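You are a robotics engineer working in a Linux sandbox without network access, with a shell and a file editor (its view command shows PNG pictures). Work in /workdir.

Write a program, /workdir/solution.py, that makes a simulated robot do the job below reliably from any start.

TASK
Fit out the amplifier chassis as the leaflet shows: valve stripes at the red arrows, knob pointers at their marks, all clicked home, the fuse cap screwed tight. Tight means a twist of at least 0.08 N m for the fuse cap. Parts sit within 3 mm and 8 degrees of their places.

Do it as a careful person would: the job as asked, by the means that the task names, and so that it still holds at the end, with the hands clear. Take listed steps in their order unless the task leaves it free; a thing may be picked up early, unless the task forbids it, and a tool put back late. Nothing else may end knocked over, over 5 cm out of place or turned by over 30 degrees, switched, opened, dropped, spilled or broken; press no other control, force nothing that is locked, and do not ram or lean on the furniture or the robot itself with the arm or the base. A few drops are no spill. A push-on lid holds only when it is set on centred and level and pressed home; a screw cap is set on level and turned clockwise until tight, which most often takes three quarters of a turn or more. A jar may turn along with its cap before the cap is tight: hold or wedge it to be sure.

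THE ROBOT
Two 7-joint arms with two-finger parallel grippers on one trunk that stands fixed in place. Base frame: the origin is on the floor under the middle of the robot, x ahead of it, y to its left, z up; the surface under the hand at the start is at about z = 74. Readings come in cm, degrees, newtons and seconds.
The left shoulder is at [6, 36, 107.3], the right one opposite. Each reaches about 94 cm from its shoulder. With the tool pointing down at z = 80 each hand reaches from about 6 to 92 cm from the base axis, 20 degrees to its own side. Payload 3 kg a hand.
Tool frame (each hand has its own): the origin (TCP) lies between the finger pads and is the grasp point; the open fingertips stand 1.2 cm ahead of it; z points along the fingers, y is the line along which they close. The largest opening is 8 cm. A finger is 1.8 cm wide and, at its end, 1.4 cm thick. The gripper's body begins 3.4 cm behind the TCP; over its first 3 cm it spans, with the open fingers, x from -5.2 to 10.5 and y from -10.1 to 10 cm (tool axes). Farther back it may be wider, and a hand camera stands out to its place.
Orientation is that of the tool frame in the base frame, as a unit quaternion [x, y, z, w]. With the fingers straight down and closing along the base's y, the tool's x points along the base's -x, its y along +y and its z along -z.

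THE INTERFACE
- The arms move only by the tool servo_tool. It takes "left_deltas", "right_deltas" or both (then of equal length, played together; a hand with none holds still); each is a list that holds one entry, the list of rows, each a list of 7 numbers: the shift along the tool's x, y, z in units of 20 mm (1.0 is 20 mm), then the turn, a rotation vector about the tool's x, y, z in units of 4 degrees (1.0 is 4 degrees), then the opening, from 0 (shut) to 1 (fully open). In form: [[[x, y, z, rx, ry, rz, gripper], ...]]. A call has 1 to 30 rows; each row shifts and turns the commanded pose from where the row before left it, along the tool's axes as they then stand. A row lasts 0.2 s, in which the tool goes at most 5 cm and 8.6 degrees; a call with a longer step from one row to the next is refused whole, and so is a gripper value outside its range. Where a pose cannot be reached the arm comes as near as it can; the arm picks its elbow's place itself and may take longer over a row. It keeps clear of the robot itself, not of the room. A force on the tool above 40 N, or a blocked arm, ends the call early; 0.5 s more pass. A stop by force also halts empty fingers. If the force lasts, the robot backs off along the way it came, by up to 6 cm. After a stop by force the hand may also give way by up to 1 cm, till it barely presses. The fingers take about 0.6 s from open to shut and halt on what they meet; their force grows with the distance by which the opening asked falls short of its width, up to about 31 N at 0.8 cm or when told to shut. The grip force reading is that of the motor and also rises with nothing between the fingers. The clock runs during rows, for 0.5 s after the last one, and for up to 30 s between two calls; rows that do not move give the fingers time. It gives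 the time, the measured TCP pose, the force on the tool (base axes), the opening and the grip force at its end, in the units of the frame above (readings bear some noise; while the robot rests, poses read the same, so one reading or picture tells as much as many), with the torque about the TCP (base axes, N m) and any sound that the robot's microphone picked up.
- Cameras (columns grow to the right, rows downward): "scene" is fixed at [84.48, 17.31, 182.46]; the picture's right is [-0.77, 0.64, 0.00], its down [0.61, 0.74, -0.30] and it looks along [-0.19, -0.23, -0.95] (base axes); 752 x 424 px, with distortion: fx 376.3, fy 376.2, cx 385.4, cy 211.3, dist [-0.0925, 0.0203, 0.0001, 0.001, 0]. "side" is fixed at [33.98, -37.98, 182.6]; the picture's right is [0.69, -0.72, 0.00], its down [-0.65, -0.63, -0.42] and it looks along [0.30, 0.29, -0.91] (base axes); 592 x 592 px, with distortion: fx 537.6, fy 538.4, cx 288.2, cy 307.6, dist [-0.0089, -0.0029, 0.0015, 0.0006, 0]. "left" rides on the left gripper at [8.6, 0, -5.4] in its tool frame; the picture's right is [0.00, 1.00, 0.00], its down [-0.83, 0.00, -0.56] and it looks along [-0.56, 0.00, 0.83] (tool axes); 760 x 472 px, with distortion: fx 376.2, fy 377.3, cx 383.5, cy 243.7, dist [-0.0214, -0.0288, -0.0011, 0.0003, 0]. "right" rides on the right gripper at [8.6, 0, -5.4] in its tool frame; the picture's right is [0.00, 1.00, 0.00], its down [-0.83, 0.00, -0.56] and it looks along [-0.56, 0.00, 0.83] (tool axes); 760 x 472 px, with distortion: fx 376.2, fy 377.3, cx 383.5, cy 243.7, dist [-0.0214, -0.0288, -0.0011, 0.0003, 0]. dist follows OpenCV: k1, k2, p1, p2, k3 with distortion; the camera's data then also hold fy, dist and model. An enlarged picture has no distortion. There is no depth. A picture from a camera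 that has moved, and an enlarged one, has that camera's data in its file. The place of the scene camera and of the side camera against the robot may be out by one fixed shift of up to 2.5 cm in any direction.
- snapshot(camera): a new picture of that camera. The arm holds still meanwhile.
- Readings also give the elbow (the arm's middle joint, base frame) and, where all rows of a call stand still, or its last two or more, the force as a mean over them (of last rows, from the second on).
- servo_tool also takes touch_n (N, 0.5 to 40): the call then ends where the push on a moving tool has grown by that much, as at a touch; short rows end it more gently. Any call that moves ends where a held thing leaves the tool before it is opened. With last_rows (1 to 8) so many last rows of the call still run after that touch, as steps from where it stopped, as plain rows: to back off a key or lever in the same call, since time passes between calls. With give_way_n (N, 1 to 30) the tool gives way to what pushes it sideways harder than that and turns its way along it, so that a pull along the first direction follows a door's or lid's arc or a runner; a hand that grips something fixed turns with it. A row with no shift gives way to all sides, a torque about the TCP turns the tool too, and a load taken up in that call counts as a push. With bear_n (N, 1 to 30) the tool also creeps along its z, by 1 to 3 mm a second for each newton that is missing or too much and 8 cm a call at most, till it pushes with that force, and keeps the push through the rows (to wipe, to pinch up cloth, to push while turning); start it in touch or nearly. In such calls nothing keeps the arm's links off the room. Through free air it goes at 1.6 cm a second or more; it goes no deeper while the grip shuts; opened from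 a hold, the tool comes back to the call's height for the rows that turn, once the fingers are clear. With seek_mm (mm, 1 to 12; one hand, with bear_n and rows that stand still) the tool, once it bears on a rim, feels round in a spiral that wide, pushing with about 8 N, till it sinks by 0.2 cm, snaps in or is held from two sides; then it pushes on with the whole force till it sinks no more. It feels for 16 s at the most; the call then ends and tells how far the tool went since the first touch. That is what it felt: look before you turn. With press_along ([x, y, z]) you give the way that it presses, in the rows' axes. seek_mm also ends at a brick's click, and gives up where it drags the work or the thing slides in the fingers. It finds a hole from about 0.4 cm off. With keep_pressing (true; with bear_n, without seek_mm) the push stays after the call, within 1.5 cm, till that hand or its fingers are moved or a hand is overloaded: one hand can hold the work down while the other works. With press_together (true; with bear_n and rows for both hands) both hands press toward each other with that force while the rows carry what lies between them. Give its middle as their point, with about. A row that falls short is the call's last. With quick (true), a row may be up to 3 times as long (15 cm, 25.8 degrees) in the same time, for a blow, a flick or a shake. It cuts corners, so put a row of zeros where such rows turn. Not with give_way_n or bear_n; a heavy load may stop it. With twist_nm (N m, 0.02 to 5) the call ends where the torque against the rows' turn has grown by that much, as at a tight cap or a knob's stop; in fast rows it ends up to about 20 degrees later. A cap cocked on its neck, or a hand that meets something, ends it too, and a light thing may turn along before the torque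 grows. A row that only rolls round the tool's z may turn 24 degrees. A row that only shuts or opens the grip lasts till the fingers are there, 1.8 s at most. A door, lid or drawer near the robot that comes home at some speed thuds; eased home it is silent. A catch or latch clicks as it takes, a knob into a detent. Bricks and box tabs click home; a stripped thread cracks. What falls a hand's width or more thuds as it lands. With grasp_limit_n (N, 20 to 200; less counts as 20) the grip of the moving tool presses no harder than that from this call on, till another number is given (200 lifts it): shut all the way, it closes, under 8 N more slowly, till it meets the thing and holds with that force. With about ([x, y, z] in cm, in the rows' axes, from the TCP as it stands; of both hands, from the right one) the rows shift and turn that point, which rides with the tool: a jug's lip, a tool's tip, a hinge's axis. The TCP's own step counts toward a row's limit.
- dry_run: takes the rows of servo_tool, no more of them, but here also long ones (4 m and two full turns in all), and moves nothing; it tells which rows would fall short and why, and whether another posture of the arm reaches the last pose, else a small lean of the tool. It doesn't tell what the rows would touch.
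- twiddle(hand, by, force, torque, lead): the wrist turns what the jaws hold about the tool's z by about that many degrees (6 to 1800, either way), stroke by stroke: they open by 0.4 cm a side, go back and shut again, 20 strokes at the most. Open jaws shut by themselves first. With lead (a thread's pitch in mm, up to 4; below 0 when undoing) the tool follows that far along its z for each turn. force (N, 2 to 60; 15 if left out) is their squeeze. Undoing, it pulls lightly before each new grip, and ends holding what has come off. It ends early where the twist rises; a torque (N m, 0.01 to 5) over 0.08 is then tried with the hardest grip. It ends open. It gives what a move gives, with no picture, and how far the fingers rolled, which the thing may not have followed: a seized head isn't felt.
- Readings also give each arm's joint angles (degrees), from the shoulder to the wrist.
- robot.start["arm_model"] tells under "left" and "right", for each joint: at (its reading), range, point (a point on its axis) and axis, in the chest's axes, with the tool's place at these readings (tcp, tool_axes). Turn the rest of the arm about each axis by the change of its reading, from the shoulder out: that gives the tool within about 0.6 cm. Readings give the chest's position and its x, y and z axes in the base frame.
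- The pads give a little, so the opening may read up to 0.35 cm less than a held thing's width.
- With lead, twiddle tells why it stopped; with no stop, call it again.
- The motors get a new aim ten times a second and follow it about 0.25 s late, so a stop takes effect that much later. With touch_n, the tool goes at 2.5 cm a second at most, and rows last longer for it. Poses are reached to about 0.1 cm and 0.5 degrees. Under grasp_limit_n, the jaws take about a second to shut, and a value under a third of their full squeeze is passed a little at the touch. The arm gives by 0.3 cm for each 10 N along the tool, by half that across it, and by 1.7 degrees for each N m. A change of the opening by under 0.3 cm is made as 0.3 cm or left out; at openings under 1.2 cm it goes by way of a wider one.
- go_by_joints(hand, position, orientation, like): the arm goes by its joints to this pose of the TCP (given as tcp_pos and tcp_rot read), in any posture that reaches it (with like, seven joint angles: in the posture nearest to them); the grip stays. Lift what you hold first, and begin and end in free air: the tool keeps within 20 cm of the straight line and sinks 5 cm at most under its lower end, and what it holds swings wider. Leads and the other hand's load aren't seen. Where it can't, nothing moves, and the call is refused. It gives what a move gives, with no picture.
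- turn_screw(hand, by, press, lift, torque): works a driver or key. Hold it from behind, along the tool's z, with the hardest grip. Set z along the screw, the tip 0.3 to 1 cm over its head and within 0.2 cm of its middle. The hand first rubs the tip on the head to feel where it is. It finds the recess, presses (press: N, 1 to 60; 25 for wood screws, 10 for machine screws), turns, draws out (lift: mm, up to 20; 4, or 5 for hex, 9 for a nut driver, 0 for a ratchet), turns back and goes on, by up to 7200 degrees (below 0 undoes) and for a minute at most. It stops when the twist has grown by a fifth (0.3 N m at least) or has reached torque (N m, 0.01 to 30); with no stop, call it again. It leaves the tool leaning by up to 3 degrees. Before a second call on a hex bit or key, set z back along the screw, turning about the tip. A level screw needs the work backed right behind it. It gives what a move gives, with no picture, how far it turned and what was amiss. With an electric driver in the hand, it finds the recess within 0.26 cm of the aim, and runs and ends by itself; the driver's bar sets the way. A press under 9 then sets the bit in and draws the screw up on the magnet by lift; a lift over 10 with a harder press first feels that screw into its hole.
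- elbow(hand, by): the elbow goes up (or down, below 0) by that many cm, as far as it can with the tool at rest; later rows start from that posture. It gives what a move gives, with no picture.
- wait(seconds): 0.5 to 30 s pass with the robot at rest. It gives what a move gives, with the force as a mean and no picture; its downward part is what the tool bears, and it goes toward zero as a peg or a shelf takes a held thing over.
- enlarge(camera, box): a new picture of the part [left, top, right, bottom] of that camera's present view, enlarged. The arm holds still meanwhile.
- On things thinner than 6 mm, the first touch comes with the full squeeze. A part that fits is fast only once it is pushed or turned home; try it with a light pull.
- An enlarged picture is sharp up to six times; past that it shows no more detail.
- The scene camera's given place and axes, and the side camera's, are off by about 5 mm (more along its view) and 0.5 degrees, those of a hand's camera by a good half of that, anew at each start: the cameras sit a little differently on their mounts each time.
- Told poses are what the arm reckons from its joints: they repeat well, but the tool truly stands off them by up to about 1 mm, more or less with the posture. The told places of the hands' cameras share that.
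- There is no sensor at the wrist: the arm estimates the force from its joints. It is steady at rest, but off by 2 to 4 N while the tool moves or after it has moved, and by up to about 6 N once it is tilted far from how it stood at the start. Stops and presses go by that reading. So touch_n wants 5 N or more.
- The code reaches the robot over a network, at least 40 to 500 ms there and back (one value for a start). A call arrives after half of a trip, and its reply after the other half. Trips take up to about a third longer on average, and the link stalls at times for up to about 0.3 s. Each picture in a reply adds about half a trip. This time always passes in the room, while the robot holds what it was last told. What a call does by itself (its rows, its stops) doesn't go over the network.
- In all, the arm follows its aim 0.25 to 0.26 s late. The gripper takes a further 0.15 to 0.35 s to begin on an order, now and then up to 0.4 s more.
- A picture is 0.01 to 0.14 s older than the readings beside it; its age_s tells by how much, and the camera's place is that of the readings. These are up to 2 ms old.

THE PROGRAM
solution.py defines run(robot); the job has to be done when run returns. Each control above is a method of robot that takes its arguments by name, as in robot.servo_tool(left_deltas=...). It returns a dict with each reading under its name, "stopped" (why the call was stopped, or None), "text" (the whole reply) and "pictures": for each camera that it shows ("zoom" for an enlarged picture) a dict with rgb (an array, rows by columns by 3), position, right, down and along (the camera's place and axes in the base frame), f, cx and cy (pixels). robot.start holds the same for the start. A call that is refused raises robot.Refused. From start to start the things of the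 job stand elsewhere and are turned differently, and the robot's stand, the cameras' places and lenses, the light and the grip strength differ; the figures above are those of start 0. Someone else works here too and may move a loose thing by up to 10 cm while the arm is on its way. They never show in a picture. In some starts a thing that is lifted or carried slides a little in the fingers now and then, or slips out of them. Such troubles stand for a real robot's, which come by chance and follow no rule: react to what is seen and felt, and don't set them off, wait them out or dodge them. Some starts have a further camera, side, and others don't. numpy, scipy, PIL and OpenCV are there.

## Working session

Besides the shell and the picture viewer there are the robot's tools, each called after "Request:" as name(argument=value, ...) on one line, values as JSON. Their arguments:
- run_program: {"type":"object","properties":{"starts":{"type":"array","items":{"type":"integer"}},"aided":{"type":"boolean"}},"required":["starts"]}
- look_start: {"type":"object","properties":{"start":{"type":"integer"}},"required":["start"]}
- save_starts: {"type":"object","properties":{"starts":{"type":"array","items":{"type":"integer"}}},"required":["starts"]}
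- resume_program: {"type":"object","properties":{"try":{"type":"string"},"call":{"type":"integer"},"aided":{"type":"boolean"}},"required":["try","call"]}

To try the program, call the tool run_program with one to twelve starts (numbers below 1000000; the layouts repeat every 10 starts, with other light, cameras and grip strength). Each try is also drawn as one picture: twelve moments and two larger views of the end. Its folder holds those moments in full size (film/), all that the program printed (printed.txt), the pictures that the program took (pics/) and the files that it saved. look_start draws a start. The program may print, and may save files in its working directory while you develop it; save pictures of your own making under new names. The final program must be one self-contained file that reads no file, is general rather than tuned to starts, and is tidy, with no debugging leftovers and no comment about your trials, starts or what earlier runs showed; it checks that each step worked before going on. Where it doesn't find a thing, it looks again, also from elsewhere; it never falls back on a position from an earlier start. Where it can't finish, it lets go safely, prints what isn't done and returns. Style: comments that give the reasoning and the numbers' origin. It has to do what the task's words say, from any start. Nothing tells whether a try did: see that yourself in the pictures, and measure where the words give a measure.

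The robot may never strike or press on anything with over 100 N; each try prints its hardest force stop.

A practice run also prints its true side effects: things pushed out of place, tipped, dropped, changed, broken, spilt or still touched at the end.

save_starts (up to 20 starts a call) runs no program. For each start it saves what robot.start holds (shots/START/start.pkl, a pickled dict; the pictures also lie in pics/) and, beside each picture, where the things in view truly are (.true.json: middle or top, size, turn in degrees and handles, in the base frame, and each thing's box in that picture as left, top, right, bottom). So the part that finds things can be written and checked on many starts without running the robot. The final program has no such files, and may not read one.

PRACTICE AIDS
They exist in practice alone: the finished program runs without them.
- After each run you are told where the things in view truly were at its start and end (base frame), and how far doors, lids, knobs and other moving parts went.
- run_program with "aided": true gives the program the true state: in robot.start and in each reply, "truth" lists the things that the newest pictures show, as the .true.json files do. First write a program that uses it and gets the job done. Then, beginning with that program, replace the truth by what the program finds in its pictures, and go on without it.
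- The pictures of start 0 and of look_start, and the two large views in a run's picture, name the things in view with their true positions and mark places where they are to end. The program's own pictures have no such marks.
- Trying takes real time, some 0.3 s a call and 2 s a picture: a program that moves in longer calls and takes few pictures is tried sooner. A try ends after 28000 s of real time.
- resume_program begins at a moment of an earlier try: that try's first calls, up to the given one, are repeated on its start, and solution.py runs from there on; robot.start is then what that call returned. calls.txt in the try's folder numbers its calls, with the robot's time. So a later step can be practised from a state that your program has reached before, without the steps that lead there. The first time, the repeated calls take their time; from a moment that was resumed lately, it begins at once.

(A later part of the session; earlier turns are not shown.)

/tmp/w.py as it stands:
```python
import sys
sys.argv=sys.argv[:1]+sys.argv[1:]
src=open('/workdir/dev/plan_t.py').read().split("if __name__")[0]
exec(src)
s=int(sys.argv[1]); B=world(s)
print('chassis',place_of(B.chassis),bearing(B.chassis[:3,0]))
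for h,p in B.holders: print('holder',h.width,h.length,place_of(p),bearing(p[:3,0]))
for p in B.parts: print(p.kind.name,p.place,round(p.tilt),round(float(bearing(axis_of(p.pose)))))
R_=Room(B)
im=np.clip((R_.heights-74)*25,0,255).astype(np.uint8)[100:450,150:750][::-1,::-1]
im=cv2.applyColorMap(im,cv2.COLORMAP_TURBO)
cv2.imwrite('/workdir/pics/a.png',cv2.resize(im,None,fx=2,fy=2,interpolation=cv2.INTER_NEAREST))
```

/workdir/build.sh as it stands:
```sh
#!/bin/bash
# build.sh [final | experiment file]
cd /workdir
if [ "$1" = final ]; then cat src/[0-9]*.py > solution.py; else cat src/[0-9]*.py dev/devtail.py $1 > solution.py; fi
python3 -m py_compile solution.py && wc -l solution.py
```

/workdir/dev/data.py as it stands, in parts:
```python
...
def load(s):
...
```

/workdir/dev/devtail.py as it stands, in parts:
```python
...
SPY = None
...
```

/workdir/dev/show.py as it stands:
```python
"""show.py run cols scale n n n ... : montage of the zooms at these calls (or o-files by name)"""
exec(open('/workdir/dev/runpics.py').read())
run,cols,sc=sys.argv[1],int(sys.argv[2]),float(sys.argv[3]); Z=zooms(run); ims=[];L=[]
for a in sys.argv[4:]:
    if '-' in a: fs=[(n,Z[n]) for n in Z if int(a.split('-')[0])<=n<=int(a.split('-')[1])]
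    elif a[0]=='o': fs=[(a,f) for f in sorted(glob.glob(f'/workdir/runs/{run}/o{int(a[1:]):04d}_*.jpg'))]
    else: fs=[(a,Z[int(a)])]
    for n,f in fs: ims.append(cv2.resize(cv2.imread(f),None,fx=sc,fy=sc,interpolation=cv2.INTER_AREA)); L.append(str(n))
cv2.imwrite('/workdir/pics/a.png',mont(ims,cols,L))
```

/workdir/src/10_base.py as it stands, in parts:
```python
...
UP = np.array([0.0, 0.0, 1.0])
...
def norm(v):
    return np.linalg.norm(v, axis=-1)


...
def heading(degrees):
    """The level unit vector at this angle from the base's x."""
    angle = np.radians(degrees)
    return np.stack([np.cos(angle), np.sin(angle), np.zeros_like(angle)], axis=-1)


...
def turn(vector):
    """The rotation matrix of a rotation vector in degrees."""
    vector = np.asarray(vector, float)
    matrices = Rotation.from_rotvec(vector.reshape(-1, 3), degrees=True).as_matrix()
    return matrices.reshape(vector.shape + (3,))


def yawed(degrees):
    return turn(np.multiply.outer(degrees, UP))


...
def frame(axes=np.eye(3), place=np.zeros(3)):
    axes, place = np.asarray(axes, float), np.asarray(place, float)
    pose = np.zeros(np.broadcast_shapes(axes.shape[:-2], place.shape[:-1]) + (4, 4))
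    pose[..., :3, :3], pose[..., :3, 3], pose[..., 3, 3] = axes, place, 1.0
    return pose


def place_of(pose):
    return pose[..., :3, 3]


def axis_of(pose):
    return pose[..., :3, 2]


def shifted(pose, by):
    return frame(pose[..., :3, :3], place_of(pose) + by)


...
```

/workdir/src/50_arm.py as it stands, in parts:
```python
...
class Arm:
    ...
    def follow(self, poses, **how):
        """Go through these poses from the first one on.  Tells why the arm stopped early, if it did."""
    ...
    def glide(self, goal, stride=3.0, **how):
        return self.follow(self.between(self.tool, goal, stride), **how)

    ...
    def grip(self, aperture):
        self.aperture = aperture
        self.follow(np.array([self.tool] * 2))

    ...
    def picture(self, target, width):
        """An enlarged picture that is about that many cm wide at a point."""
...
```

```bash
cd /workdir && grep NIP runs/019_start13/printed.txt | cut -c1-260; ls runs/019_start13; grep -v "^      [a-z]" runs/019_start13/printed.txt | cut -c1-220 | tail -50
```

```text
NIP output lean 16.0 [ 0.28  0.01 -0.96] dig -0.6 err [ 0.01 -0.01  0.17] stopped in row 10 (left hand): openings 0.0 0.0 [0.0, 0.0, 0.0] grip 26.6 centre [89.8, 23.1, 76.3] [91.4, 23.2, 76.3]
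NIP output lean 16.0 [ 0.28  0.01 -0.96] dig -0.75 err [-0.06 -0.01 -0.13] None openings 0.0 0.0 [0.0, 0.0, 0.0] grip 27.9 centre [85.0, 29.0, 79.7] [97.2, 23.2, 75.6]
NIP output lean 16.0 [ 0.28  0.01 -0.96] dig -0.5 err [-0.03 -0.04 -0.14] None openings 0.0 0.0 [0.0, 0.0, 0.0] grip 27.9 centre [85.1, 29.1, 79.7] [97.3, 23.2, 75.6]
NIP capacitor lean 0.0 [ 0.  0. -1.] dig -0.2 err [0.   0.   1.37] stopped in row 8 (right hand): openings 0.0 0.0 [0.0, 0.0, 0.0] grip 26.8 centre [67.5, -24.2, 76.6] [67.3, -24.1, 76.6]
NIP capacitor lean 0.0 [ 0.  0. -1.] dig -0.4 err [ 0.06 -0.01  1.24] stopped in row 9 (right hand): openings 0.0 0.0 [0.0, 0.0, 0.0] grip 28.2 centre [67.1, -24.1, 76.5] [67.1, -24.1, 76.5]
NIP capacitor lean 0.0 [ 0.  0. -1.] dig -0.6 err [ 0.09 -0.06  1.06] stopped in row 9 (right hand): openings 0.0 0.0 [0.0, 0.0, 0.0] grip 28.2 centre [67.1, -24.1, 76.5] [66.9, -24.0, 76.6]
NIP capacitor lean 0.0 [ 0.  0. -1.] dig -0.8 err [0.03 0.04 0.84] stopped in row 11 (right hand) openings 0.0 0.0 [0.0, 0.0, 0.0] grip 25.7 centre [67.1, -24.1, 76.5] [66.6, -24.0, 76.6]
calls.txt
film
film.png
pics
printed.txt
solution.py
    #1 t=9 r {'seconds': 8} p=[60.1, -29.98, 106.08] F=[0.3, 0.0, 0.1] o=8.0 g=0.1
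    #6 t=18 l {'touch_n': 7.0} p=[89.42, 21.62, 78.3] F=[-0.5, 0.5, 1.5] o=3.61 g=0.1 stopped in row 10 (left hand): the force on the tool changed by as much as was asked; the commanded pose now lies on the row's line, a
    #9 t=25 r {'seconds': 4} p=[60.09, -29.98, 106.08] F=[0.9, 1.5, -0.4] o=8.0 g=0.0
    #10 t=30 r {'seconds': 4} p=[60.09, -29.98, 106.08] F=[0.9, 1.5, -0.3] o=8.0 g=0.0
    #11 t=35 r {'seconds': 4} p=[60.09, -29.98, 106.08] F=[0.8, 1.5, -0.4] o=8.0 g=0.1
NIP output lean 16.0 [ 0.28  0.01 -0.96] dig -0.6 err [ 0.01 -0.01  0.17] stopped in row 10 (left hand): openings 0.0 0.0 [0.0, 0.0, 0.0] grip 26.6 centre [89.8, 23.1, 76.3] [91.4, 23.2, 76.3]
    #13 t=37 l {'touch_n': 5.0} p=[89.38, 21.63, 78.41] F=[0.3, 0.0, 0.8] o=0.0 g=26.3 stopped in row 5 (left hand): the force on the tool changed by as much as was asked; the commanded pose now lies on the row's line, a
    #20 t=45 l {'touch_n': 7.0} p=[84.51, 27.52, 81.54] F=[0.7, 0.6, 1.0] o=3.59 g=0.0
    #23 t=52 r {'seconds': 4} p=[60.1, -29.98, 106.08] F=[1.7, 1.6, -1.1] o=8.0 g=0.1
    #24 t=57 r {'seconds': 4} p=[60.1, -29.98, 106.08] F=[1.6, 1.6, -1.0] o=8.0 g=0.1
    #25 t=62 r {'seconds': 4} p=[60.1, -29.98, 106.08] F=[1.6, 1.7, -1.0] o=8.0 g=0.0
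NIP output lean 16.0 [ 0.28  0.01 -0.96] dig -0.75 err [-0.06 -0.01 -0.13] None openings 0.0 0.0 [0.0, 0.0, 0.0] grip 27.9 centre [85.0, 29.0, 79.7] [97.2, 23.2, 75.6]
    #27 t=64 l {'touch_n': 5.0} p=[84.54, 27.51, 81.72] F=[-1.6, -0.7, 1.7] o=0.0 g=27.3 stopped in row 5 (left hand): the force on the tool changed by as much as was asked; the commanded pose now lies on the row's line,
    #34 t=72 l {'touch_n': 7.0} p=[84.7, 27.59, 81.29] F=[0.3, 0.0, 1.1] o=3.59 g=0.3
    #37 t=79 r {'seconds': 4} p=[60.1, -29.98, 106.08] F=[1.4, 0.9, 0.4] o=8.0 g=0.0
    #38 t=83 r {'seconds': 4} p=[60.1, -29.98, 106.08] F=[1.3, 0.9, 0.4] o=8.0 g=0.0
    #39 t=88 r {'seconds': 4} p=[60.1, -29.98, 106.08] F=[1.3, 0.9, 0.3] o=8.0 g=0.1
NIP output lean 16.0 [ 0.28  0.01 -0.96] dig -0.5 err [-0.03 -0.04 -0.14] None openings 0.0 0.0 [0.0, 0.0, 0.0] grip 27.9 centre [85.1, 29.1, 79.7] [97.3, 23.2, 75.6]
    #41 t=90 l {'touch_n': 5.0} p=[84.66, 27.61, 81.35] F=[-0.9, -0.1, 1.9] o=0.0 g=28.1
    #50 t=107 r {'touch_n': 7.0} p=[67.55, -24.15, 79.47] F=[0.9, 0.3, 2.5] o=4.3 g=0.1 stopped in row 8 (right hand): the force on the tool changed by as much as was asked; the commanded pose now lies on the row's line,
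    #53 t=114 r {'seconds': 4} p=[67.53, -24.17, 80.43] F=[2.0, 0.9, -2.9] o=0.0 g=27.3
    #54 t=119 r {'seconds': 4} p=[67.53, -24.17, 80.43] F=[2.2, 0.9, -2.8] o=0.0 g=27.4
    #55 t=124 r {'seconds': 4} p=[67.53, -24.17, 80.43] F=[2.1, 0.9, -2.7] o=0.0 g=26.8
NIP capacitor lean 0.0 [ 0.  0. -1.] dig -0.2 err [0.   0.   1.37] stopped in row 8 (right hand): openings 0.0 0.0 [0.0, 0.0, 0.0] grip 26.8 centre [67.5, -24.2, 76.6] [67.3, -24.1, 76.6]
    #57 t=126 r {'touch_n': 5.0} p=[67.53, -24.18, 79.55] F=[1.1, 1.3, 0.5] o=0.0 g=27.4
    #64 t=133 r {'touch_n': 7.0} p=[67.21, -24.06, 79.44] F=[1.4, 1.4, 1.3] o=4.3 g=0.0 stopped in row 9 (right hand): the force on the tool changed by as much as was asked; the commanded pose now lies on the row's line,
    #67 t=140 r {'seconds': 4} p=[67.15, -24.07, 80.44] F=[0.9, 0.4, -2.0] o=0.0 g=27.8
    #68 t=145 r {'seconds': 4} p=[67.15, -24.07, 80.44] F=[0.9, 0.4, -2.1] o=0.0 g=28.4
    #69 t=150 r {'seconds': 4} p=[67.15, -24.07, 80.44] F=[0.9, 0.4, -2.1] o=0.0 g=28.2
NIP capacitor lean 0.0 [ 0.  0. -1.] dig -0.4 err [ 0.06 -0.01  1.24] stopped in row 9 (right hand): openings 0.0 0.0 [0.0, 0.0, 0.0] grip 28.2 centre [67.1, -24.1, 76.5] [67.1, -24.1, 76.5]
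    #71 t=152 r {'touch_n': 5.0} p=[67.17, -24.05, 79.52] F=[1.7, 0.4, -0.2] o=0.0 g=28.2
    #78 t=159 r {'touch_n': 7.0} p=[67.24, -24.11, 79.46] F=[0.9, 0.0, 0.4] o=4.3 g=0.1 stopped in row 9 (right hand): the force on the tool changed by as much as was asked; the commanded pose now lies on the row's line,
    #81 t=166 r {'seconds': 4} p=[67.18, -24.08, 80.41] F=[2.3, 0.4, -2.1] o=0.0 g=27.6
    #82 t=171 r {'seconds': 4} p=[67.18, -24.08, 80.41] F=[2.3, 0.3, -2.2] o=0.0 g=27.9
    #83 t=176 r {'seconds': 4} p=[67.18, -24.08, 80.41] F=[2.4, 0.3, -2.2] o=0.0 g=28.2
NIP capacitor lean 0.0 [ 0.  0. -1.] dig -0.6 err [ 0.09 -0.06  1.06] stopped in row 9 (right hand): openings 0.0 0.0 [0.0, 0.0, 0.0] grip 28.2 centre [67.1, -24.1, 76.5] [66.9, -24.0, 76.6]
    #85 t=178 r {'touch_n': 5.0} p=[67.17, -24.09, 79.52] F=[1.6, 0.4, 0.3] o=0.0 g=28.0
    #92 t=186 r {'touch_n': 7.0} p=[67.18, -24.01, 79.44] F=[0.3, -0.1, 1.0] o=4.26 g=0.0 stopped in row 11 (right hand): the force on the tool changed by as much as was asked; the commanded pose now lies on the row's li
    #95 t=194 r {'seconds': 4} p=[67.07, -24.06, 80.41] F=[1.2, 1.0, -1.8] o=0.0 g=25.5
    #96 t=198 r {'seconds': 4} p=[67.07, -24.06, 80.41] F=[1.3, 1.1, -1.7] o=0.0 g=25.5
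    #97 t=203 r {'seconds': 4} p=[67.07, -24.06, 80.41] F=[1.2, 1.0, -1.8] o=0.0 g=25.7
NIP capacitor lean 0.0 [ 0.  0. -1.] dig -0.8 err [0.03 0.04 0.84] stopped in row 11 (right hand) openings 0.0 0.0 [0.0, 0.0, 0.0] grip 25.7 centre [67.1, -24.1, 76.5] [66.6, -24.0, 76.6]
    #99 t=205 r {'touch_n': 5.0} p=[67.09, -24.09, 79.51] F=[2.2, 0.4, 0.9] o=0.0 g=25.6
RESULT None troubles 0 t=207 real=128 calls=102
```

```bash
cd /workdir && export OMP_NUM_THREADS=1 && python3 /tmp/w.py 3; cp pics/a.png pics/b.png; python3 /tmp/w.py 1; cp pics/a.png pics/c.png; python3 /tmp/w.py 5; python3 -c "
import cv2,numpy as np
cv2.imwrite('/workdir/pics/a.png',cv2.resize(np.vstack([cv2.imread('/workdir/pics/%s.png'%k) for k in 'bca']),None,fx=0.7,fy=0.7))"; python3 -c "
import json,glob
f=sorted(glob.glob('/workdir/shots/13/pics/*scene.true.json'))[0]
print(json.dumps(json.load(open(f)))[:1500])"
```

```text
chassis [76.5 -1.1 79.3] 0.0007889721799090631
holder 3.6 3.6 [ 76.  -40.1  76. ] 179.9325983153908
holder 5.0 21.0 [76.  28.8 76. ] 179.7514791735028
holder 5.4 21.0 [85.1 28.8 76.2] 0.06207233604675563
rectifier valve [85.  35.8 79. ] 0 -126
output valve [85.  28.9 79.8] 0 -156
small valve [76.  28.8 78.2] 0 -129
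small valve [76.  35.9 78.2] 0 -142
fuse [ 76.  -40.1  76.4] 0 -147
filter capacitor [ 73.2 -23.6  76.6] 90 -173
filter capacitor [ 67.4 -24.2  76.6] 90 -100
output valve [89.8 23.  76.4] 92 -87
screening can [ 86.5 -31.1  78.1] 0 165
screening can [ 86.5 -38.1  78.1] 0 140
screening can [ 80.9 -26.3  76.2] 90 -180
small valve [80.2 24.4 75.8] 90 -90
yellow knob [ 54.2 -26.6  74.9] 0 -177
red knob [ 68.9 -36.8  75.7] 0 165
green knob [65.3 39.2 75.7] 0 -175
white knob [66.2 26.1 75.7] 0 164
fuse cap [ 62.5 -43.8  75.9] 0 -40
blue knob [67.  21.9 75.7] 0 164
chassis [ 66.5 -11.   79.3] 0.18832946496804656
holder 3.6 3.6 [ 66. -50.  76.] 0.09474973987703103
holder 5.4 21.0 [75.1 19.1 76.2] 0.13566637682183194
holder 5.0 21.0 [66.  20.4 76. ] 0.07982714794322375
rectifier valve [75.  26.1 79. ] 0 -44
output valve [75.  19.1 79.8] 0 -110
fuse [ 66.  -50.   76.4] 0 -120
filter capacitor [ 52.3 -33.1  76.5] 89 9
filter capacitor [ 65.3 -37.2  76.6] 90 -64
screening can [ 76.5 -48.   78.1] 0 152
output valve [66.8 13.9 77.6] 92 173
screening can [ 80.2 -33.   76.2] 90 -41
screening can [ 74.3 -39.2  76.2] 90 -119
small valve [66.  26.1 78.1] 0 -152
small valve [66.  19.1 78.1] 1 -73
small valve [62.9  8.9 76.7] 119 170
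yellow knob [ 61.3 -30.2  75.7] 0 166
red knob [ 47.1 -40.3  74.9] 0 82
white knob [54.9 17.  75.7] 0 156
fuse cap [ 47.5 -54.7  75.2] 90 -177
green knob [50.7 28.7 75.7] 0 -139
blue knob [51.6 13.  75.7] 0 -175
chassis [71.4  8.9 79.3] -0.022965150529571016
holder 3.6 3.6 [ 71.  -30.1  76. ] 0.04630834042426298
holder 5.0 21.0 [71.  38.8 76. ] -0.007966391935067348
holder 5.4 21.0 [80.1 38.8 76.2] 0.0151963111970208
rectifier valve [80.1 45.8 79. ] 0 -74
output valve [80.  38.8 79.8] 0 -171
small valve [71.  45.9 78.1] 0 136
small valve [71.1 38.8 78.1] 0 136
fuse [ 71.  -30.1  76.4] 0 -87
filter capacitor [ 69.5 -42.7  75.7] 89 177
filter capacitor [ 70.3 -15.1  76.5] 90 -58
screening can [ 81.5 -21.   78. ] 0 80
screening can [ 81.5 -28.   78. ] 0 64
screening can [ 81.5 -14.   78. ] 0 -70
output valve [85.  32.9 76.3] 91 -90
small valve [70.5 27.  75.8] 90 -11
fuse cap [ 63.7 -32.3  75.9] 0 -15
yellow knob [ 64.6 -11.9  75.7] 0 -158
white knob [58.  43.  75.7] 0 -164
blue knob [59.6 31.7 75.7] 0 -90
red knob [ 63.  -24.5  75.7] 0 -162
green knob [57.  51.3 75.7] 0 132
{"time_s": 0.0, "things": [{"name": "amplifier chassis", "centre": [76.5, -1.0, 80.1], "size": [32.0, 20.0, 10.6], "yaw": -90.0, "tilt": 0, "foot_top_z": [74.8, 85.4], "box": [327, 211, 498, 336]}, {"name": "glass fuse", "centre": [76.0, -40.0, 76.4], "size": [0.6, 0.6, 3.2], "yaw": -90.0, "tilt": 0, "foot_top_z": [74.8, 78.0]}, {"name": "small valve", "centre": [76.0, 36.0, 78.1], "size": [2.0, 2.0, 5.7], "yaw": -90.0, "tilt": 0, "foot_top_z": [75.3, 81.0], "box": [584, 293, 602, 307]}, {"name": "screening can", "centre": [80.9, -26.2, 76.2], "size": [2.8, 2.8, 6.5], "yaw": -21.0, "tilt": 90, "foot_top_z": [74.8, 77.6], "box": [281, 256, 301, 289]}, {"name": "small valve", "centre": [76.0, 29.0, 78.1],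 "size": [2.0, 2.0, 5.7], "yaw": -90.0, "tilt": 0, "foot_top_z": [75.3, 81.0], "box": [552, 287, 568, 301]}, {"name": "screening can", "centre": [86.5, -31.0, 78.0], "size": [2.8, 2.8, 6.5], "yaw": -90.0, "tilt": 0, "foot_top_z": [74.8, 81.3], "box": [250, 283, 271, 302]}, {"name": "small valve", "centre": [80.2, 24.5, 75.8], "size": [2.0, 2.0, 5.7], "yaw": 89.0, "tilt": 90, "foot_top_z": [74.8, 76.8], "box": [519, 305, 547, 320]}, {"name": "screening can", "centre": [86.5, -38.0, 78.0], "size": [2.8, 2.8, 6.5], "yaw": -90.0, "tilt": 0, "foot_top_z": [74.8, 81.3], "box": [217, 277, 239, 296]}, {"name": "output valve", "centre": [85.0, 29.0, 79.7], "size": [3.2, 3.2, 9.3], "yaw": -65.0, "tilt": 0, "foot_top_z": [75.1, 84.4], "box": [545, 328, 572, 348]}, {"name": "output valve",
```

View /workdir/pics/a.png

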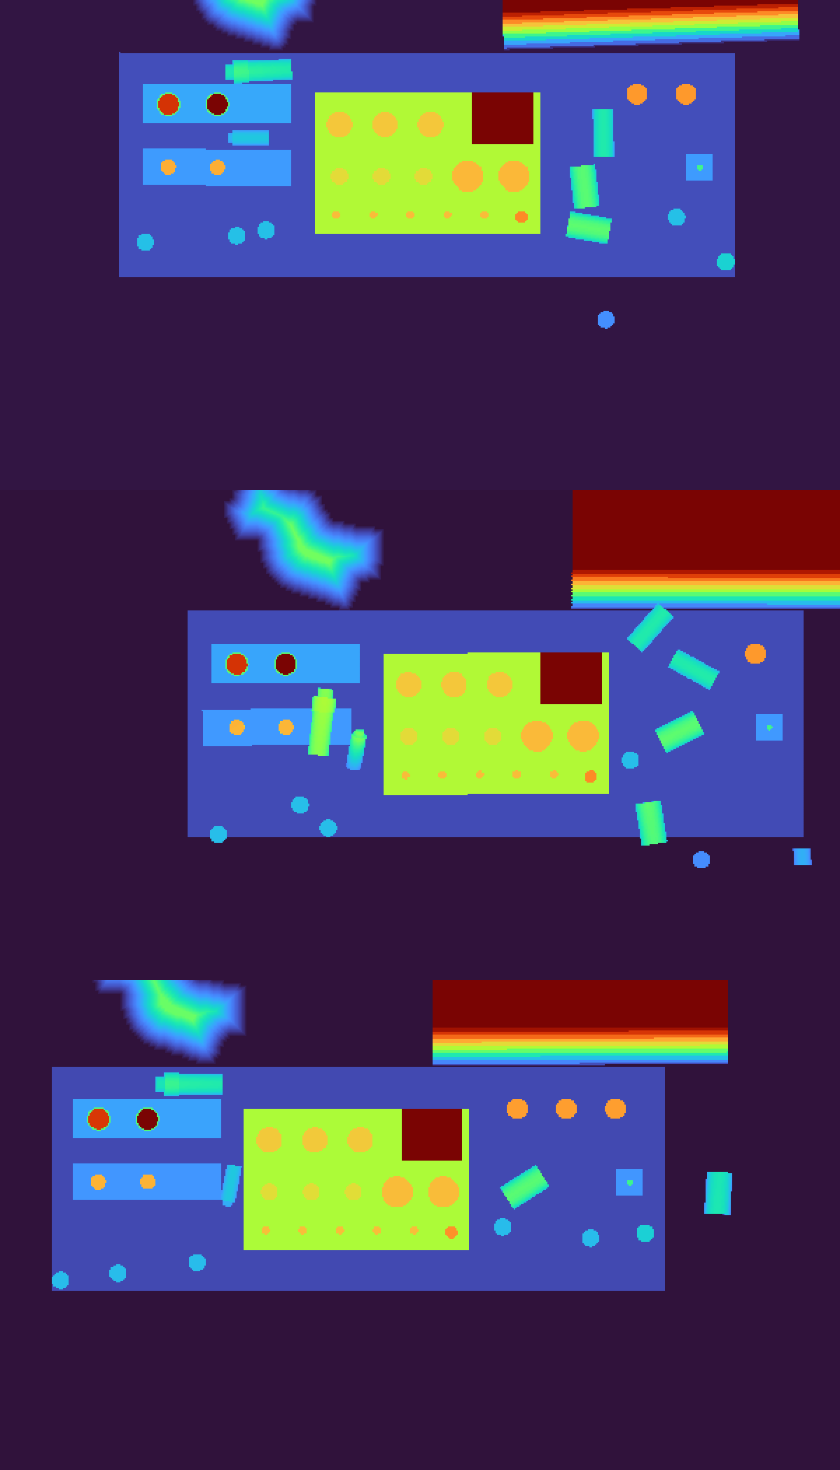

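```bash
cd /workdir && cat > dev/x_nip2.py <<'E'
def experiment(robot):
    L = Arm(robot, 'left')
    def truth(name, near):
        return min((t for t in robot.truth if name in t['name']), key=lambda t: norm(np.subtract(t['centre'][:2], near)))
    def nip(arm, name, near, along, lean, up, radius, shift=0.0, far=0.0):
        t = truth(name, near); c = np.array(t['centre'], float) + [0.05, 0.0, 0.0] + shift * heading(along)
        x = heading(along); y = np.cross(-UP, x)
        axes = turn(x * lean) @ np.transpose([x, y, -UP])
        tool = frame(axes, c + axes[:, 2] * (0.2 - 1.2))
        arm.aperture = 2 * radius + 0.8
        arm.glide(frame(arm.tool[:3, :3], [*arm.tool[:2, 3], max(arm.tool[2, 3], 82)]))
        arm.glide(shifted(tool, 12 * UP) if norm(place_of(arm.tool) - c) > 15 else shifted(tool, 4 * UP))
        arm.glide(shifted(tool, 2 * UP)); why = arm.glide(tool, 0.1, touch_n=5.0)
        e = place_of(arm.tool) - place_of(tool); F = arm.reply['left_ft_force']
        if up: arm.glide(shifted(arm.tool, up * UP))
        z0 = arm.tool[2, 3]
        arm.grip(0.0); o0 = arm.opening; z1 = arm.tool[2, 3]
        low = arm.tool
        arm.glide(shifted(arm.tool, 1.0 * UP), 0.4); o1 = arm.opening
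        os_ = []
        for k in range(3):
            arm.glide(shifted(arm.tool, 3.0 * UP), 2.0); arm.glide(shifted(arm.tool, -3.0 * UP), 2.0); arm.follow(np.array([arm.tool] * 20)); os_.append(arm.opening)
        arm.picture(c, 14); z = truth(name, near)['centre']
        print('NIP', name, 'lean', lean, axis_of(tool), 'up', up, 'err', e, F, why and why[:30], 'z', z0, z1, 'dig', round(75.78 - (z0 - 1.26), 2), 'openings', o0, o1, os_, 'grip', arm.reply[arm.side + '_grip_force'], 'centre', t['centre'], z, flush=True)
        arm.glide(low, 0.2, touch_n=5.0); arm.grip(2 * radius + 0.8); arm.glide(shifted(arm.tool, 5 * UP)); arm.follow(np.array([arm.tool] * 20)); arm.picture(c, 14)
    L.glide(L.tool); robot.wait(seconds=8); L.picture(np.array([60., 23, 76]), 40)
    for lean, up in ((0, 0), (-4, 0), (4, 0), (-8, 0), (0, 0.1), (0, 0.2), (0, 0.3)):
        nip(L, 'small', (80.2, 24.4), -90.0, lean, up, 0.98, 0.6)
E
./build.sh dev/x_nip2.py
```

```text
2138 solution.py
```

Request:
run_program(starts=[13], aided=true)

```text
start 13: the program ran to its end; ended at 277 s after 153 calls; force stops 0; side effects: none; picture: runs/028_start13/film.png
truly, at the start (base frame, cm): amplifier chassis middle [76.5, -1.0, 80.1], turned -90.0 degrees; glass fuse middle [76.0, -40.0, 76.4], turned -90.0 degrees; small valve middle [76.0, 36.0, 78.1], turned -90.0 degrees; screening can middle [80.9, -26.2, 76.2], turned -21.0 degrees; small valve middle [76.0, 29.0, 78.1], turned -90.0 degrees; screening can middle [86.5, -31.0, 78.0], turned -90.0 degrees; small valve middle [80.2, 24.5, 75.8], turned 89.0 degrees; screening can middle [86.5, -38.0, 78.0], turned -90.0 degrees; output valve middle [85.0, 29.0, 79.7], turned -65.0 degrees; output valve middle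 [89.8, 23.1, 76.3], turned -87.0 degrees; rectifier valve middle [85.0, 36.0, 78.9], turned -55.0 degrees; filter capacitor middle [73.3, -23.5, 76.5], turned 49.0 degrees; filter capacitor middle [67.4, -24.1, 76.5], turned -5.0 degrees; red pointer knob middle [68.9, -36.7, 75.7], turned 161.0 degrees; blue pointer knob middle [67.0, 22.0, 75.7], turned -115.0 degrees; green pointer knob middle [65.3, 39.3, 75.7], turned -107.0 degrees
truly, at the end (base frame, cm): amplifier chassis middle [76.5, -1.0, 80.1], turned -90.0 degrees; glass fuse middle [76.0, -40.0, 76.4], turned -90.0 degrees; small valve middle [76.0, 36.0, 78.1], turned -90.0 degrees; screening can middle [80.9, -26.6, 76.1], turned -90.0 degrees; small valve middle [76.0, 29.0, 78.1], turned -90.0 degrees; screening can middle [86.5, -31.0, 78.0], turned -90.0 degrees; small valve middle [80.8, 24.5, 75.8], turned -1.0 degrees; screening can middle [86.5, -38.0, 78.0], turned -90.0 degrees; output valve middle [85.0, 29.0, 79.7], turned -65.0 degrees; output valve middle [89.5, 23.1, 76.3], turned -166.0 degrees; rectifier valve middle [85.0, 36.0, 78.9], turned -55.0 degrees; filter capacitor middle [73.3, -23.4, 76.6], turned 96.0 degrees; filter capacitor middle [67.5, -24.2, 76.6], turned -10.0 degrees; red pointer knob middle [68.9, -36.7, 75.7], turned 161.0 degrees; blue pointer knob middle [67.0, 22.0, 75.7], turned -115.0 degrees; green pointer knob middle [65.3, 39.3, 75.7], turned -107.0 degrees
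8.02 dig -0.4 openings 0.0 0.0 [0.0, 0.0, 0.0] grip 28.1 centre [80.8, 24.5, 75.8] [81.1, 24.5, 75.8]
    #62 t=118 l {'touch_n': 5.0} p=[80.83, 23.92, 78.03] F=[-1.0, -0.6, 1.3] o=0.0 g=28.2
    #70 t=132 l {'touch_n': 5.0} p=[81.46, 23.88, 77.83] F=[-1.2, -1.0, 1.7] o=2.79 g=0.0 stopped in row 15 (left hand): the force on the tool changed by as much as was asked; the commanded pose now lies on the row's line, as far along as the tool got
NIP small lean -8 [-0.14 -0.   -0.99] up 0 err [ 0.07 -0.02  1.04] [-1.2, -1.0, 1.7] stopped in row 15 (left hand): z 77.83 78.01 dig -0.79 openings 0.0 0.0 [0.0, 0.0, 0.0] grip 28.2 centre [81.2, 24.5, 75.8] [80.8, 24.5, 75.8]
    #83 t=156 l {'touch_n': 5.0} p=[81.42, 23.94, 78.02] F=[-1.3, 0.3, 1.1] o=0.0 g=27.7
    #91 t=170 l {'touch_n': 5.0} p=[80.88, 23.89, 77.44] F=[-0.8, 1.0, 1.4] o=2.79 g=0.1 stopped in row 16 (left hand): the force on the tool changed by as much as was asked; the commanded pose now lies on the row's line, as far along as the tool got
NIP small lean 0 [ 0.  0. -1.] up 0.1 err [ 0.03 -0.01  0.64] [-0.8, 1.0, 1.4] stopped in row 16 (left hand): z 77.53 78.05 dig -0.49 openings 0.0 0.0 [0.0, 0.0, 0.0] grip 27.8 centre [80.8, 24.5, 75.8] [80.3, 24.5, 75.8]
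    #105 t=194 l {'touch_n': 5.0} p=[81.02, 23.99, 78.04] F=[-0.7, -0.7, 2.2] o=0.0 g=28.0
    #113 t=207 l {'touch_n': 5.0} p=[79.9, 23.84, 77.45] F=[-0.3, 1.4, 1.3] o=2.79 g=0.1 stopped in row 16 (left hand): the force on the tool changed by as much as was asked; the commanded pose now lies on the row's line, as far along as the tool got
NIP small lean 0 [ 0.  0. -1.] up 0.2 err [-0.05 -0.06  0.65] [-0.3, 1.4, 1.3] stopped in row 16 (left hand): z 77.71 78.02 dig -0.67 openings 0.0 0.0 [0.0, 0.0, 0.0] grip 28.3 centre [79.9, 24.5, 75.8] [81.3, 24.5, 75.8]
    #127 t=232 l {'touch_n': 5.0} p=[79.85, 23.79, 78.04] F=[0.7, -1.2, 1.3] o=0.0 g=27.9
    #135 t=246 l {'touch_n': 5.0} p=[81.29, 23.9, 77.44] F=[0.8, -0.1, 1.0] o=2.79 g=0.1 stopped in row 18 (left hand): the force on the tool changed by as much as was asked; the commanded pose now lies on the row's line, as far along as the tool got
NIP small lean 0 [ 0.  0. -1.] up 0.3 err [-0.06  0.    0.64] [0.8, -0.1, 1.0] stopped in row 18 (left hand): z 77.75 78.05 dig -0.71 openings 0.0 0.0 [0.0, 0.0, 0.0] grip 28.5 centre [81.3, 24.5, 75.8] [80.8, 24.5, 75.8]
    #149 t=270 l {'touch_n': 5.0} p=[81.25, 23.91, 78.07] F=[-0.7, -0.2, 1.2] o=0.0 g=27.7
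RESULT None troubles 0 t=277 real=145 calls=153
```

```bash
cd /workdir && grep NIP runs/028_start13/printed.txt | cut -c1-290; python3 dev/show.py 028_start13 3 0.6 0-5 2>&1 | tail -3; ls runs/028_start13/pics | head -20
```

```text
NIP small lean 0 [ 0.  0. -1.] up 0 err [0.01 0.04 0.63] [-0.4, 0.2, 1.5] stopped in row 17 (left hand): z 77.43 78.04 dig -0.39 openings 0.0 0.0 [0.0, 0.0, 0.0] grip 24.7 centre [80.2, 24.5, 75.8] [80.6, 24.5, 75.8]
NIP small lean -4 [-0.07 -0.   -1.  ] up 0 err [0.1  0.06 0.81] [-1.4, -0.5, 1.8] stopped in row 15 (left hand): z 77.61 78.07 dig -0.57 openings 0.0 0.0 [0.0, 0.0, 0.0] grip 28.0 centre [80.7, 24.5, 75.8] [81.1, 24.5, 75.8]
NIP small lean 4 [ 0.07  0.   -1.  ] up 0 err [-0.06 -0.01  0.64] [-0.9, -1.2, 2.3] stopped in row 16 (left hand): z 77.44 78.02 dig -0.4 openings 0.0 0.0 [0.0, 0.0, 0.0] grip 28.1 centre [80.8, 24.5, 75.8] [81.1, 24.5, 75.8]
NIP small lean -8 [-0.14 -0.   -0.99] up 0 err [ 0.07 -0.02  1.04] [-1.2, -1.0, 1.7] stopped in row 15 (left hand): z 77.83 78.01 dig -0.79 openings 0.0 0.0 [0.0, 0.0, 0.0] grip 28.2 centre [81.2, 24.5, 75.8] [80.8, 24.5, 75.8]
NIP small lean 0 [ 0.  0. -1.] up 0.1 err [ 0.03 -0.01  0.64] [-0.8, 1.0, 1.4] stopped in row 16 (left hand): z 77.53 78.05 dig -0.49 openings 0.0 0.0 [0.0, 0.0, 0.0] grip 27.8 centre [80.8, 24.5, 75.8] [80.3, 24.5, 75.8]
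NIP small lean 0 [ 0.  0. -1.] up 0.2 err [-0.05 -0.06  0.65] [-0.3, 1.4, 1.3] stopped in row 16 (left hand): z 77.71 78.02 dig -0.67 openings 0.0 0.0 [0.0, 0.0, 0.0] grip 28.3 centre [79.9, 24.5, 75.8] [81.3, 24.5, 75.8]
NIP small lean 0 [ 0.  0. -1.] up 0.3 err [-0.06  0.    0.64] [0.8, -0.1, 1.0] stopped in row 18 (left hand): z 77.75 78.05 dig -0.71 openings 0.0 0.0 [0.0, 0.0, 0.0] grip 28.5 centre [81.3, 24.5, 75.8] [80.8, 24.5, 75.8]
000_left.json
000_left.png
000_right.json
000_right.png
000_scene.json
000_scene.png
000_side.json
000_side.png
004_zoom.json
004_zoom.png
025_zoom.json
025_zoom.png
031_zoom.json
031_zoom.png
051_zoom.json
051_zoom.png
057_zoom.json
057_zoom.png
077_zoom.json
077_zoom.png
```

```bash
cd /workdir && cat > dev/x_nip3.py <<'E'
def experiment(robot):
    arm = Arm(robot, 'left')
    def truth(name, near):
        return min((t for t in robot.truth if name in t['name']), key=lambda t: norm(np.subtract(t['centre'][:2], near)))
    def drag(up, squeeze, way, spin=0.0):
        t = truth('small', (80.2, 23.5)); c = np.array(t['centre'], float) + [0.05, 0.0, 0.0]
        x = heading(-90.0); y = np.cross(-UP, x)
        tool = frame(np.transpose([x, y, -UP]), [c[0], c[1] - 0.3, 76.2 + 1.26 + up])
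        arm.aperture = 3.4
        arm.glide(frame(arm.tool[:3, :3], [*arm.tool[:2, 3], max(arm.tool[2, 3], 82)]))
        arm.glide(shifted(tool, 12 * UP) if norm(place_of(arm.tool) - c) > 15 else shifted(tool, 4 * UP))
        arm.glide(shifted(tool, 2 * UP)); why = arm.glide(tool, 0.2, touch_n=7.0)
        z0 = arm.tool[2, 3]
        arm.grip(squeeze); o0 = arm.opening; z1 = arm.tool[2, 3]; F = arm.reply['left_ft_force']
        goal = frame(yawed(spin) @ arm.tool[:3, :3], place_of(arm.tool) + way)
        why = arm.glide(goal, 0.2, touch_n=12.0); o1 = arm.opening; z2 = arm.tool[2, 3]; e = place_of(arm.tool) - place_of(goal)
        arm.grip(2.4); arm.glide(shifted(arm.tool, 4 * UP)); arm.follow(np.array([arm.tool] * 6)); arm.picture(c, 16); z = truth('small', (80.2, 23.5))
        print('DRAG up', up, 'squeeze', squeeze, 'way', way, spin, 'z', z0, z1, z2, 'F', F, why and why[:30], e, 'openings', o0, o1, 'centre', t['centre'], z['centre'], '#', SPY.n, flush=True)
    arm.glide(arm.tool); robot.wait(seconds=8); arm.picture(np.array([60., 23, 76]), 40)
    for up, squeeze, way, spin in ((0.05, 1.5, [0.2, -2, 0], 0), (0.05, 1.3, [0, 2, 0], 0), (0.15, 1.3, [0, -2, 0], 0), (0.05, 1.7, [0, 2, 0], 0), (0.05, 1.5, [0, -1, 0], 15), (0.05, 1.5, [0, -1, 0], 0), (0.25, 1.3, [0, 2, 0], 0)):
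        drag(up, squeeze, np.array(way, float), spin)
E
./build.sh dev/x_nip3.py
```

```text
2131 solution.py
```

Request:
run_program(starts=[13], aided=true)

```text
start 13: the program ran to its end; ended at 113 s after 73 calls; force stops 0; side effects: va octal0 is still touched; picture: runs/029_start13/film.png
truly, at the start (base frame, cm): amplifier chassis middle [76.5, -1.0, 80.1], turned -90.0 degrees; glass fuse middle [76.0, -40.0, 76.4], turned -90.0 degrees; small valve middle [76.0, 36.0, 78.1], turned -90.0 degrees; screening can middle [80.9, -26.2, 76.2], turned -21.0 degrees; small valve middle [76.0, 29.0, 78.1], turned -90.0 degrees; screening can middle [86.5, -31.0, 78.0], turned -90.0 degrees; small valve middle [80.2, 24.5, 75.8], turned 89.0 degrees; screening can middle [86.5, -38.0, 78.0], turned -90.0 degrees; output valve middle [85.0, 29.0, 79.7], turned -65.0 degrees; output valve middle [89.8, 23.1, 76.3], turned -87.0 degrees; rectifier valve middle [85.0, 36.0, 78.9], turned -55.0 degrees; filter capacitor middle [73.3, -23.5, 76.5], turned 49.0 degrees; filter capacitor middle [67.4, -24.1, 76.5], turned -5.0 degrees; red pointer knob middle [68.9, -36.7, 75.7], turned 161.0 degrees; blue pointer knob middle [67.0, 22.0, 75.7], turned -115.0 degrees; green pointer knob middle [65.3, 39.3, 75.7], turned -107.0 degrees
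truly, at the end (base frame, cm): amplifier chassis middle [76.5, -1.0, 80.1], turned -90.0 degrees; glass fuse middle [76.0, -40.0, 76.4], turned -90.0 degrees; small valve middle [76.0, 36.0, 78.1], turned -90.0 degrees; screening can middle [80.9, -26.6, 76.1], turned -90.0 degrees; small valve middle [76.0, 29.0, 78.1], turned -90.0 degrees; screening can middle [86.5, -31.0, 78.0], turned -90.0 degrees; small valve middle [80.3, 26.1, 75.8], turned 0.0 degrees; screening can middle [86.5, -38.0, 78.0], turned -90.0 degrees; output valve middle [85.0, 29.2, 79.8], turned -69.0 degrees; output valve middle [89.5, 23.1, 76.3], turned -166.0 degrees; rectifier valve middle [85.0, 36.0, 78.9], turned -55.0 degrees; filter capacitor middle [73.3, -23.4, 76.6], turned 96.0 degrees; filter capacitor middle [67.5, -24.2, 76.6], turned -10.0 degrees; red pointer knob middle [68.9, -36.7, 75.7], turned 161.0 degrees; blue pointer knob middle [67.0, 22.0, 75.7], turned -115.0 degrees; green pointer knob middle [65.3, 39.3, 75.7], turned -107.0 degrees
[80.4, 24.4, 75.8] # 13
    #17 t=34 l {'touch_n': 7.0} p=[80.37, 24.17, 77.54] F=[-1.5, -0.7, 1.2] o=3.36 g=0.0
    #19 t=38 l {'touch_n': 12.0} p=[80.54, 25.18, 77.98] F=[-0.7, 2.1, 7.1] o=1.26 g=0.5 stopped in row 8 (left hand): the force on the tool changed by as much as was asked; the commanded pose now lies on the row's line, as far along as the tool got
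DRAG up 0.05 squeeze 1.3 way [0. 2. 0.] 0 z 77.54 77.81 77.98 F [0.0, -0.8, 4.0] stopped in row 8 (left hand):  [-0.03 -0.95  0.17] openings 1.28 1.26 centre [80.4, 24.4, 75.8] [80.1, 24.5, 75.8] # 23
    #27 t=48 l {'touch_n': 7.0} p=[80.16, 24.23, 77.5] F=[-1.1, -0.8, 1.0] o=3.36 g=0.0
    #29 t=52 l {'touch_n': 12.0} p=[80.2, 22.35, 77.8] F=[1.6, 2.7, 3.9] o=1.28 g=1.2
DRAG up 0.15 squeeze 1.3 way [ 0. -2.  0.] 0 z 77.5 77.81 77.8 F [-0.6, -1.5, 3.6] None [-0.05  0.11 -0.01] openings 1.28 1.28 centre [80.1, 24.5, 75.8] [80.3, 24.3, 75.8] # 33
    #37 t=62 l {'touch_n': 7.0} p=[80.28, 24.1, 77.54] F=[1.0, -0.5, 2.2] o=3.38 g=0.1
    #39 t=66 l {'touch_n': 12.0} p=[80.3, 26.06, 77.5] F=[-0.9, -2.2, 0.6] o=1.68 g=11.8
DRAG up 0.05 squeeze 1.7 way [0. 2. 0.] 0 z 77.54 77.51 77.5 F [0.5, -0.1, 1.9] None [ 0.02 -0.04 -0.01] openings 1.68 1.68 centre [80.3, 24.3, 75.8] [80.3, 26.3, 75.8] # 43
    #47 t=76 l {'touch_n': 7.0} p=[80.32, 25.94, 77.45] F=[-1.4, 0.5, 2.7] o=3.38 g=0.1
    #49 t=81 l {'touch_n': 12.0} p=[80.47, 25.34, 77.79] F=[-0.5, -1.1, 0.0] o=1.51 g=0.6 stopped in row 16 (left hand): the held thing left the tool; the commanded pose is now the measured one
DRAG up 0.05 squeeze 1.5 way [ 0. -1.  0.] 15 z 77.45 77.45 77.79 F [-1.7, 0.3, 4.2] stopped in row 16 (left hand): [0.13 0.4  0.34] openings 1.68 1.51 centre [80.3, 26.3, 75.8] [80.3, 25.9, 75.8] # 53
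    #57 t=92 l {'touch_n': 7.0} p=[80.36, 25.54, 77.54] F=[-0.6, 0.4, 1.2] o=3.4 g=0.0
    #59 t=95 l {'touch_n': 12.0} p=[80.35, 24.51, 77.67] F=[0.9, 3.3, 3.1] o=1.53 g=0.7
DRAG up 0.05 squeeze 1.5 way [ 0. -1.  0.] 0 z 77.54 77.68 77.67 F [-0.3, -0.9, 2.1] None [-0.08 -0.02 -0.01] openings 1.53 1.53 centre [80.3, 25.9, 75.8] [80.4, 25.7, 75.8] # 63
    #67 t=104 l {'touch_n': 7.0} p=[80.47, 25.43, 77.6] F=[-0.1, 0.3, 1.1] o=3.44 g=0.1
    #69 t=109 l {'touch_n': 12.0} p=[80.54, 27.17, 77.85] F=[0.3, -3.0, 4.4] o=1.13 g=1.1
DRAG up 0.25 squeeze 1.3 way [0. 2. 0.] 0 z 77.6 77.83 77.85 F [0.6, 0.2, 4.5] None [ 0.02 -0.24  0.02] openings 1.18 1.13 centre [80.4, 25.7, 75.8] [80.3, 26.1, 75.8] # 73
RESULT None troubles 0 t=113 real=68 calls=73
```

```bash
cd /workdir && grep DRAG runs/029_start13/printed.txt | cut -c1-290; ls runs/029_start13/pics | grep zoom.png
```

```text
DRAG up 0.05 squeeze 1.5 way [ 0.2 -2.   0. ] 0 z 77.46 77.83 77.86 F [-0.6, -0.8, -0.6] None [0.07 0.   0.03] openings 1.55 1.55 centre [80.2, 24.5, 75.8] [80.4, 24.4, 75.8] # 13
DRAG up 0.05 squeeze 1.3 way [0. 2. 0.] 0 z 77.54 77.81 77.98 F [0.0, -0.8, 4.0] stopped in row 8 (left hand):  [-0.03 -0.95  0.17] openings 1.28 1.26 centre [80.4, 24.4, 75.8] [80.1, 24.5, 75.8] # 23
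DRAG up 0.15 squeeze 1.3 way [ 0. -2.  0.] 0 z 77.5 77.81 77.8 F [-0.6, -1.5, 3.6] None [-0.05  0.11 -0.01] openings 1.28 1.28 centre [80.1, 24.5, 75.8] [80.3, 24.3, 75.8] # 33
DRAG up 0.05 squeeze 1.7 way [0. 2. 0.] 0 z 77.54 77.51 77.5 F [0.5, -0.1, 1.9] None [ 0.02 -0.04 -0.01] openings 1.68 1.68 centre [80.3, 24.3, 75.8] [80.3, 26.3, 75.8] # 43
DRAG up 0.05 squeeze 1.5 way [ 0. -1.  0.] 15 z 77.45 77.45 77.79 F [-1.7, 0.3, 4.2] stopped in row 16 (left hand): [0.13 0.4  0.34] openings 1.68 1.51 centre [80.3, 26.3, 75.8] [80.3, 25.9, 75.8] # 53
DRAG up 0.05 squeeze 1.5 way [ 0. -1.  0.] 0 z 77.54 77.68 77.67 F [-0.3, -0.9, 2.1] None [-0.08 -0.02 -0.01] openings 1.53 1.53 centre [80.3, 25.9, 75.8] [80.4, 25.7, 75.8] # 63
DRAG up 0.25 squeeze 1.3 way [0. 2. 0.] 0 z 77.6 77.83 77.85 F [0.6, 0.2, 4.5] None [ 0.02 -0.24  0.02] openings 1.18 1.13 centre [80.4, 25.7, 75.8] [80.3, 26.1, 75.8] # 73
004_zoom.png
017_zoom.png
029_zoom.png
041_zoom.png
054_zoom.png
066_zoom.png
079_zoom.png
091_zoom.png
```

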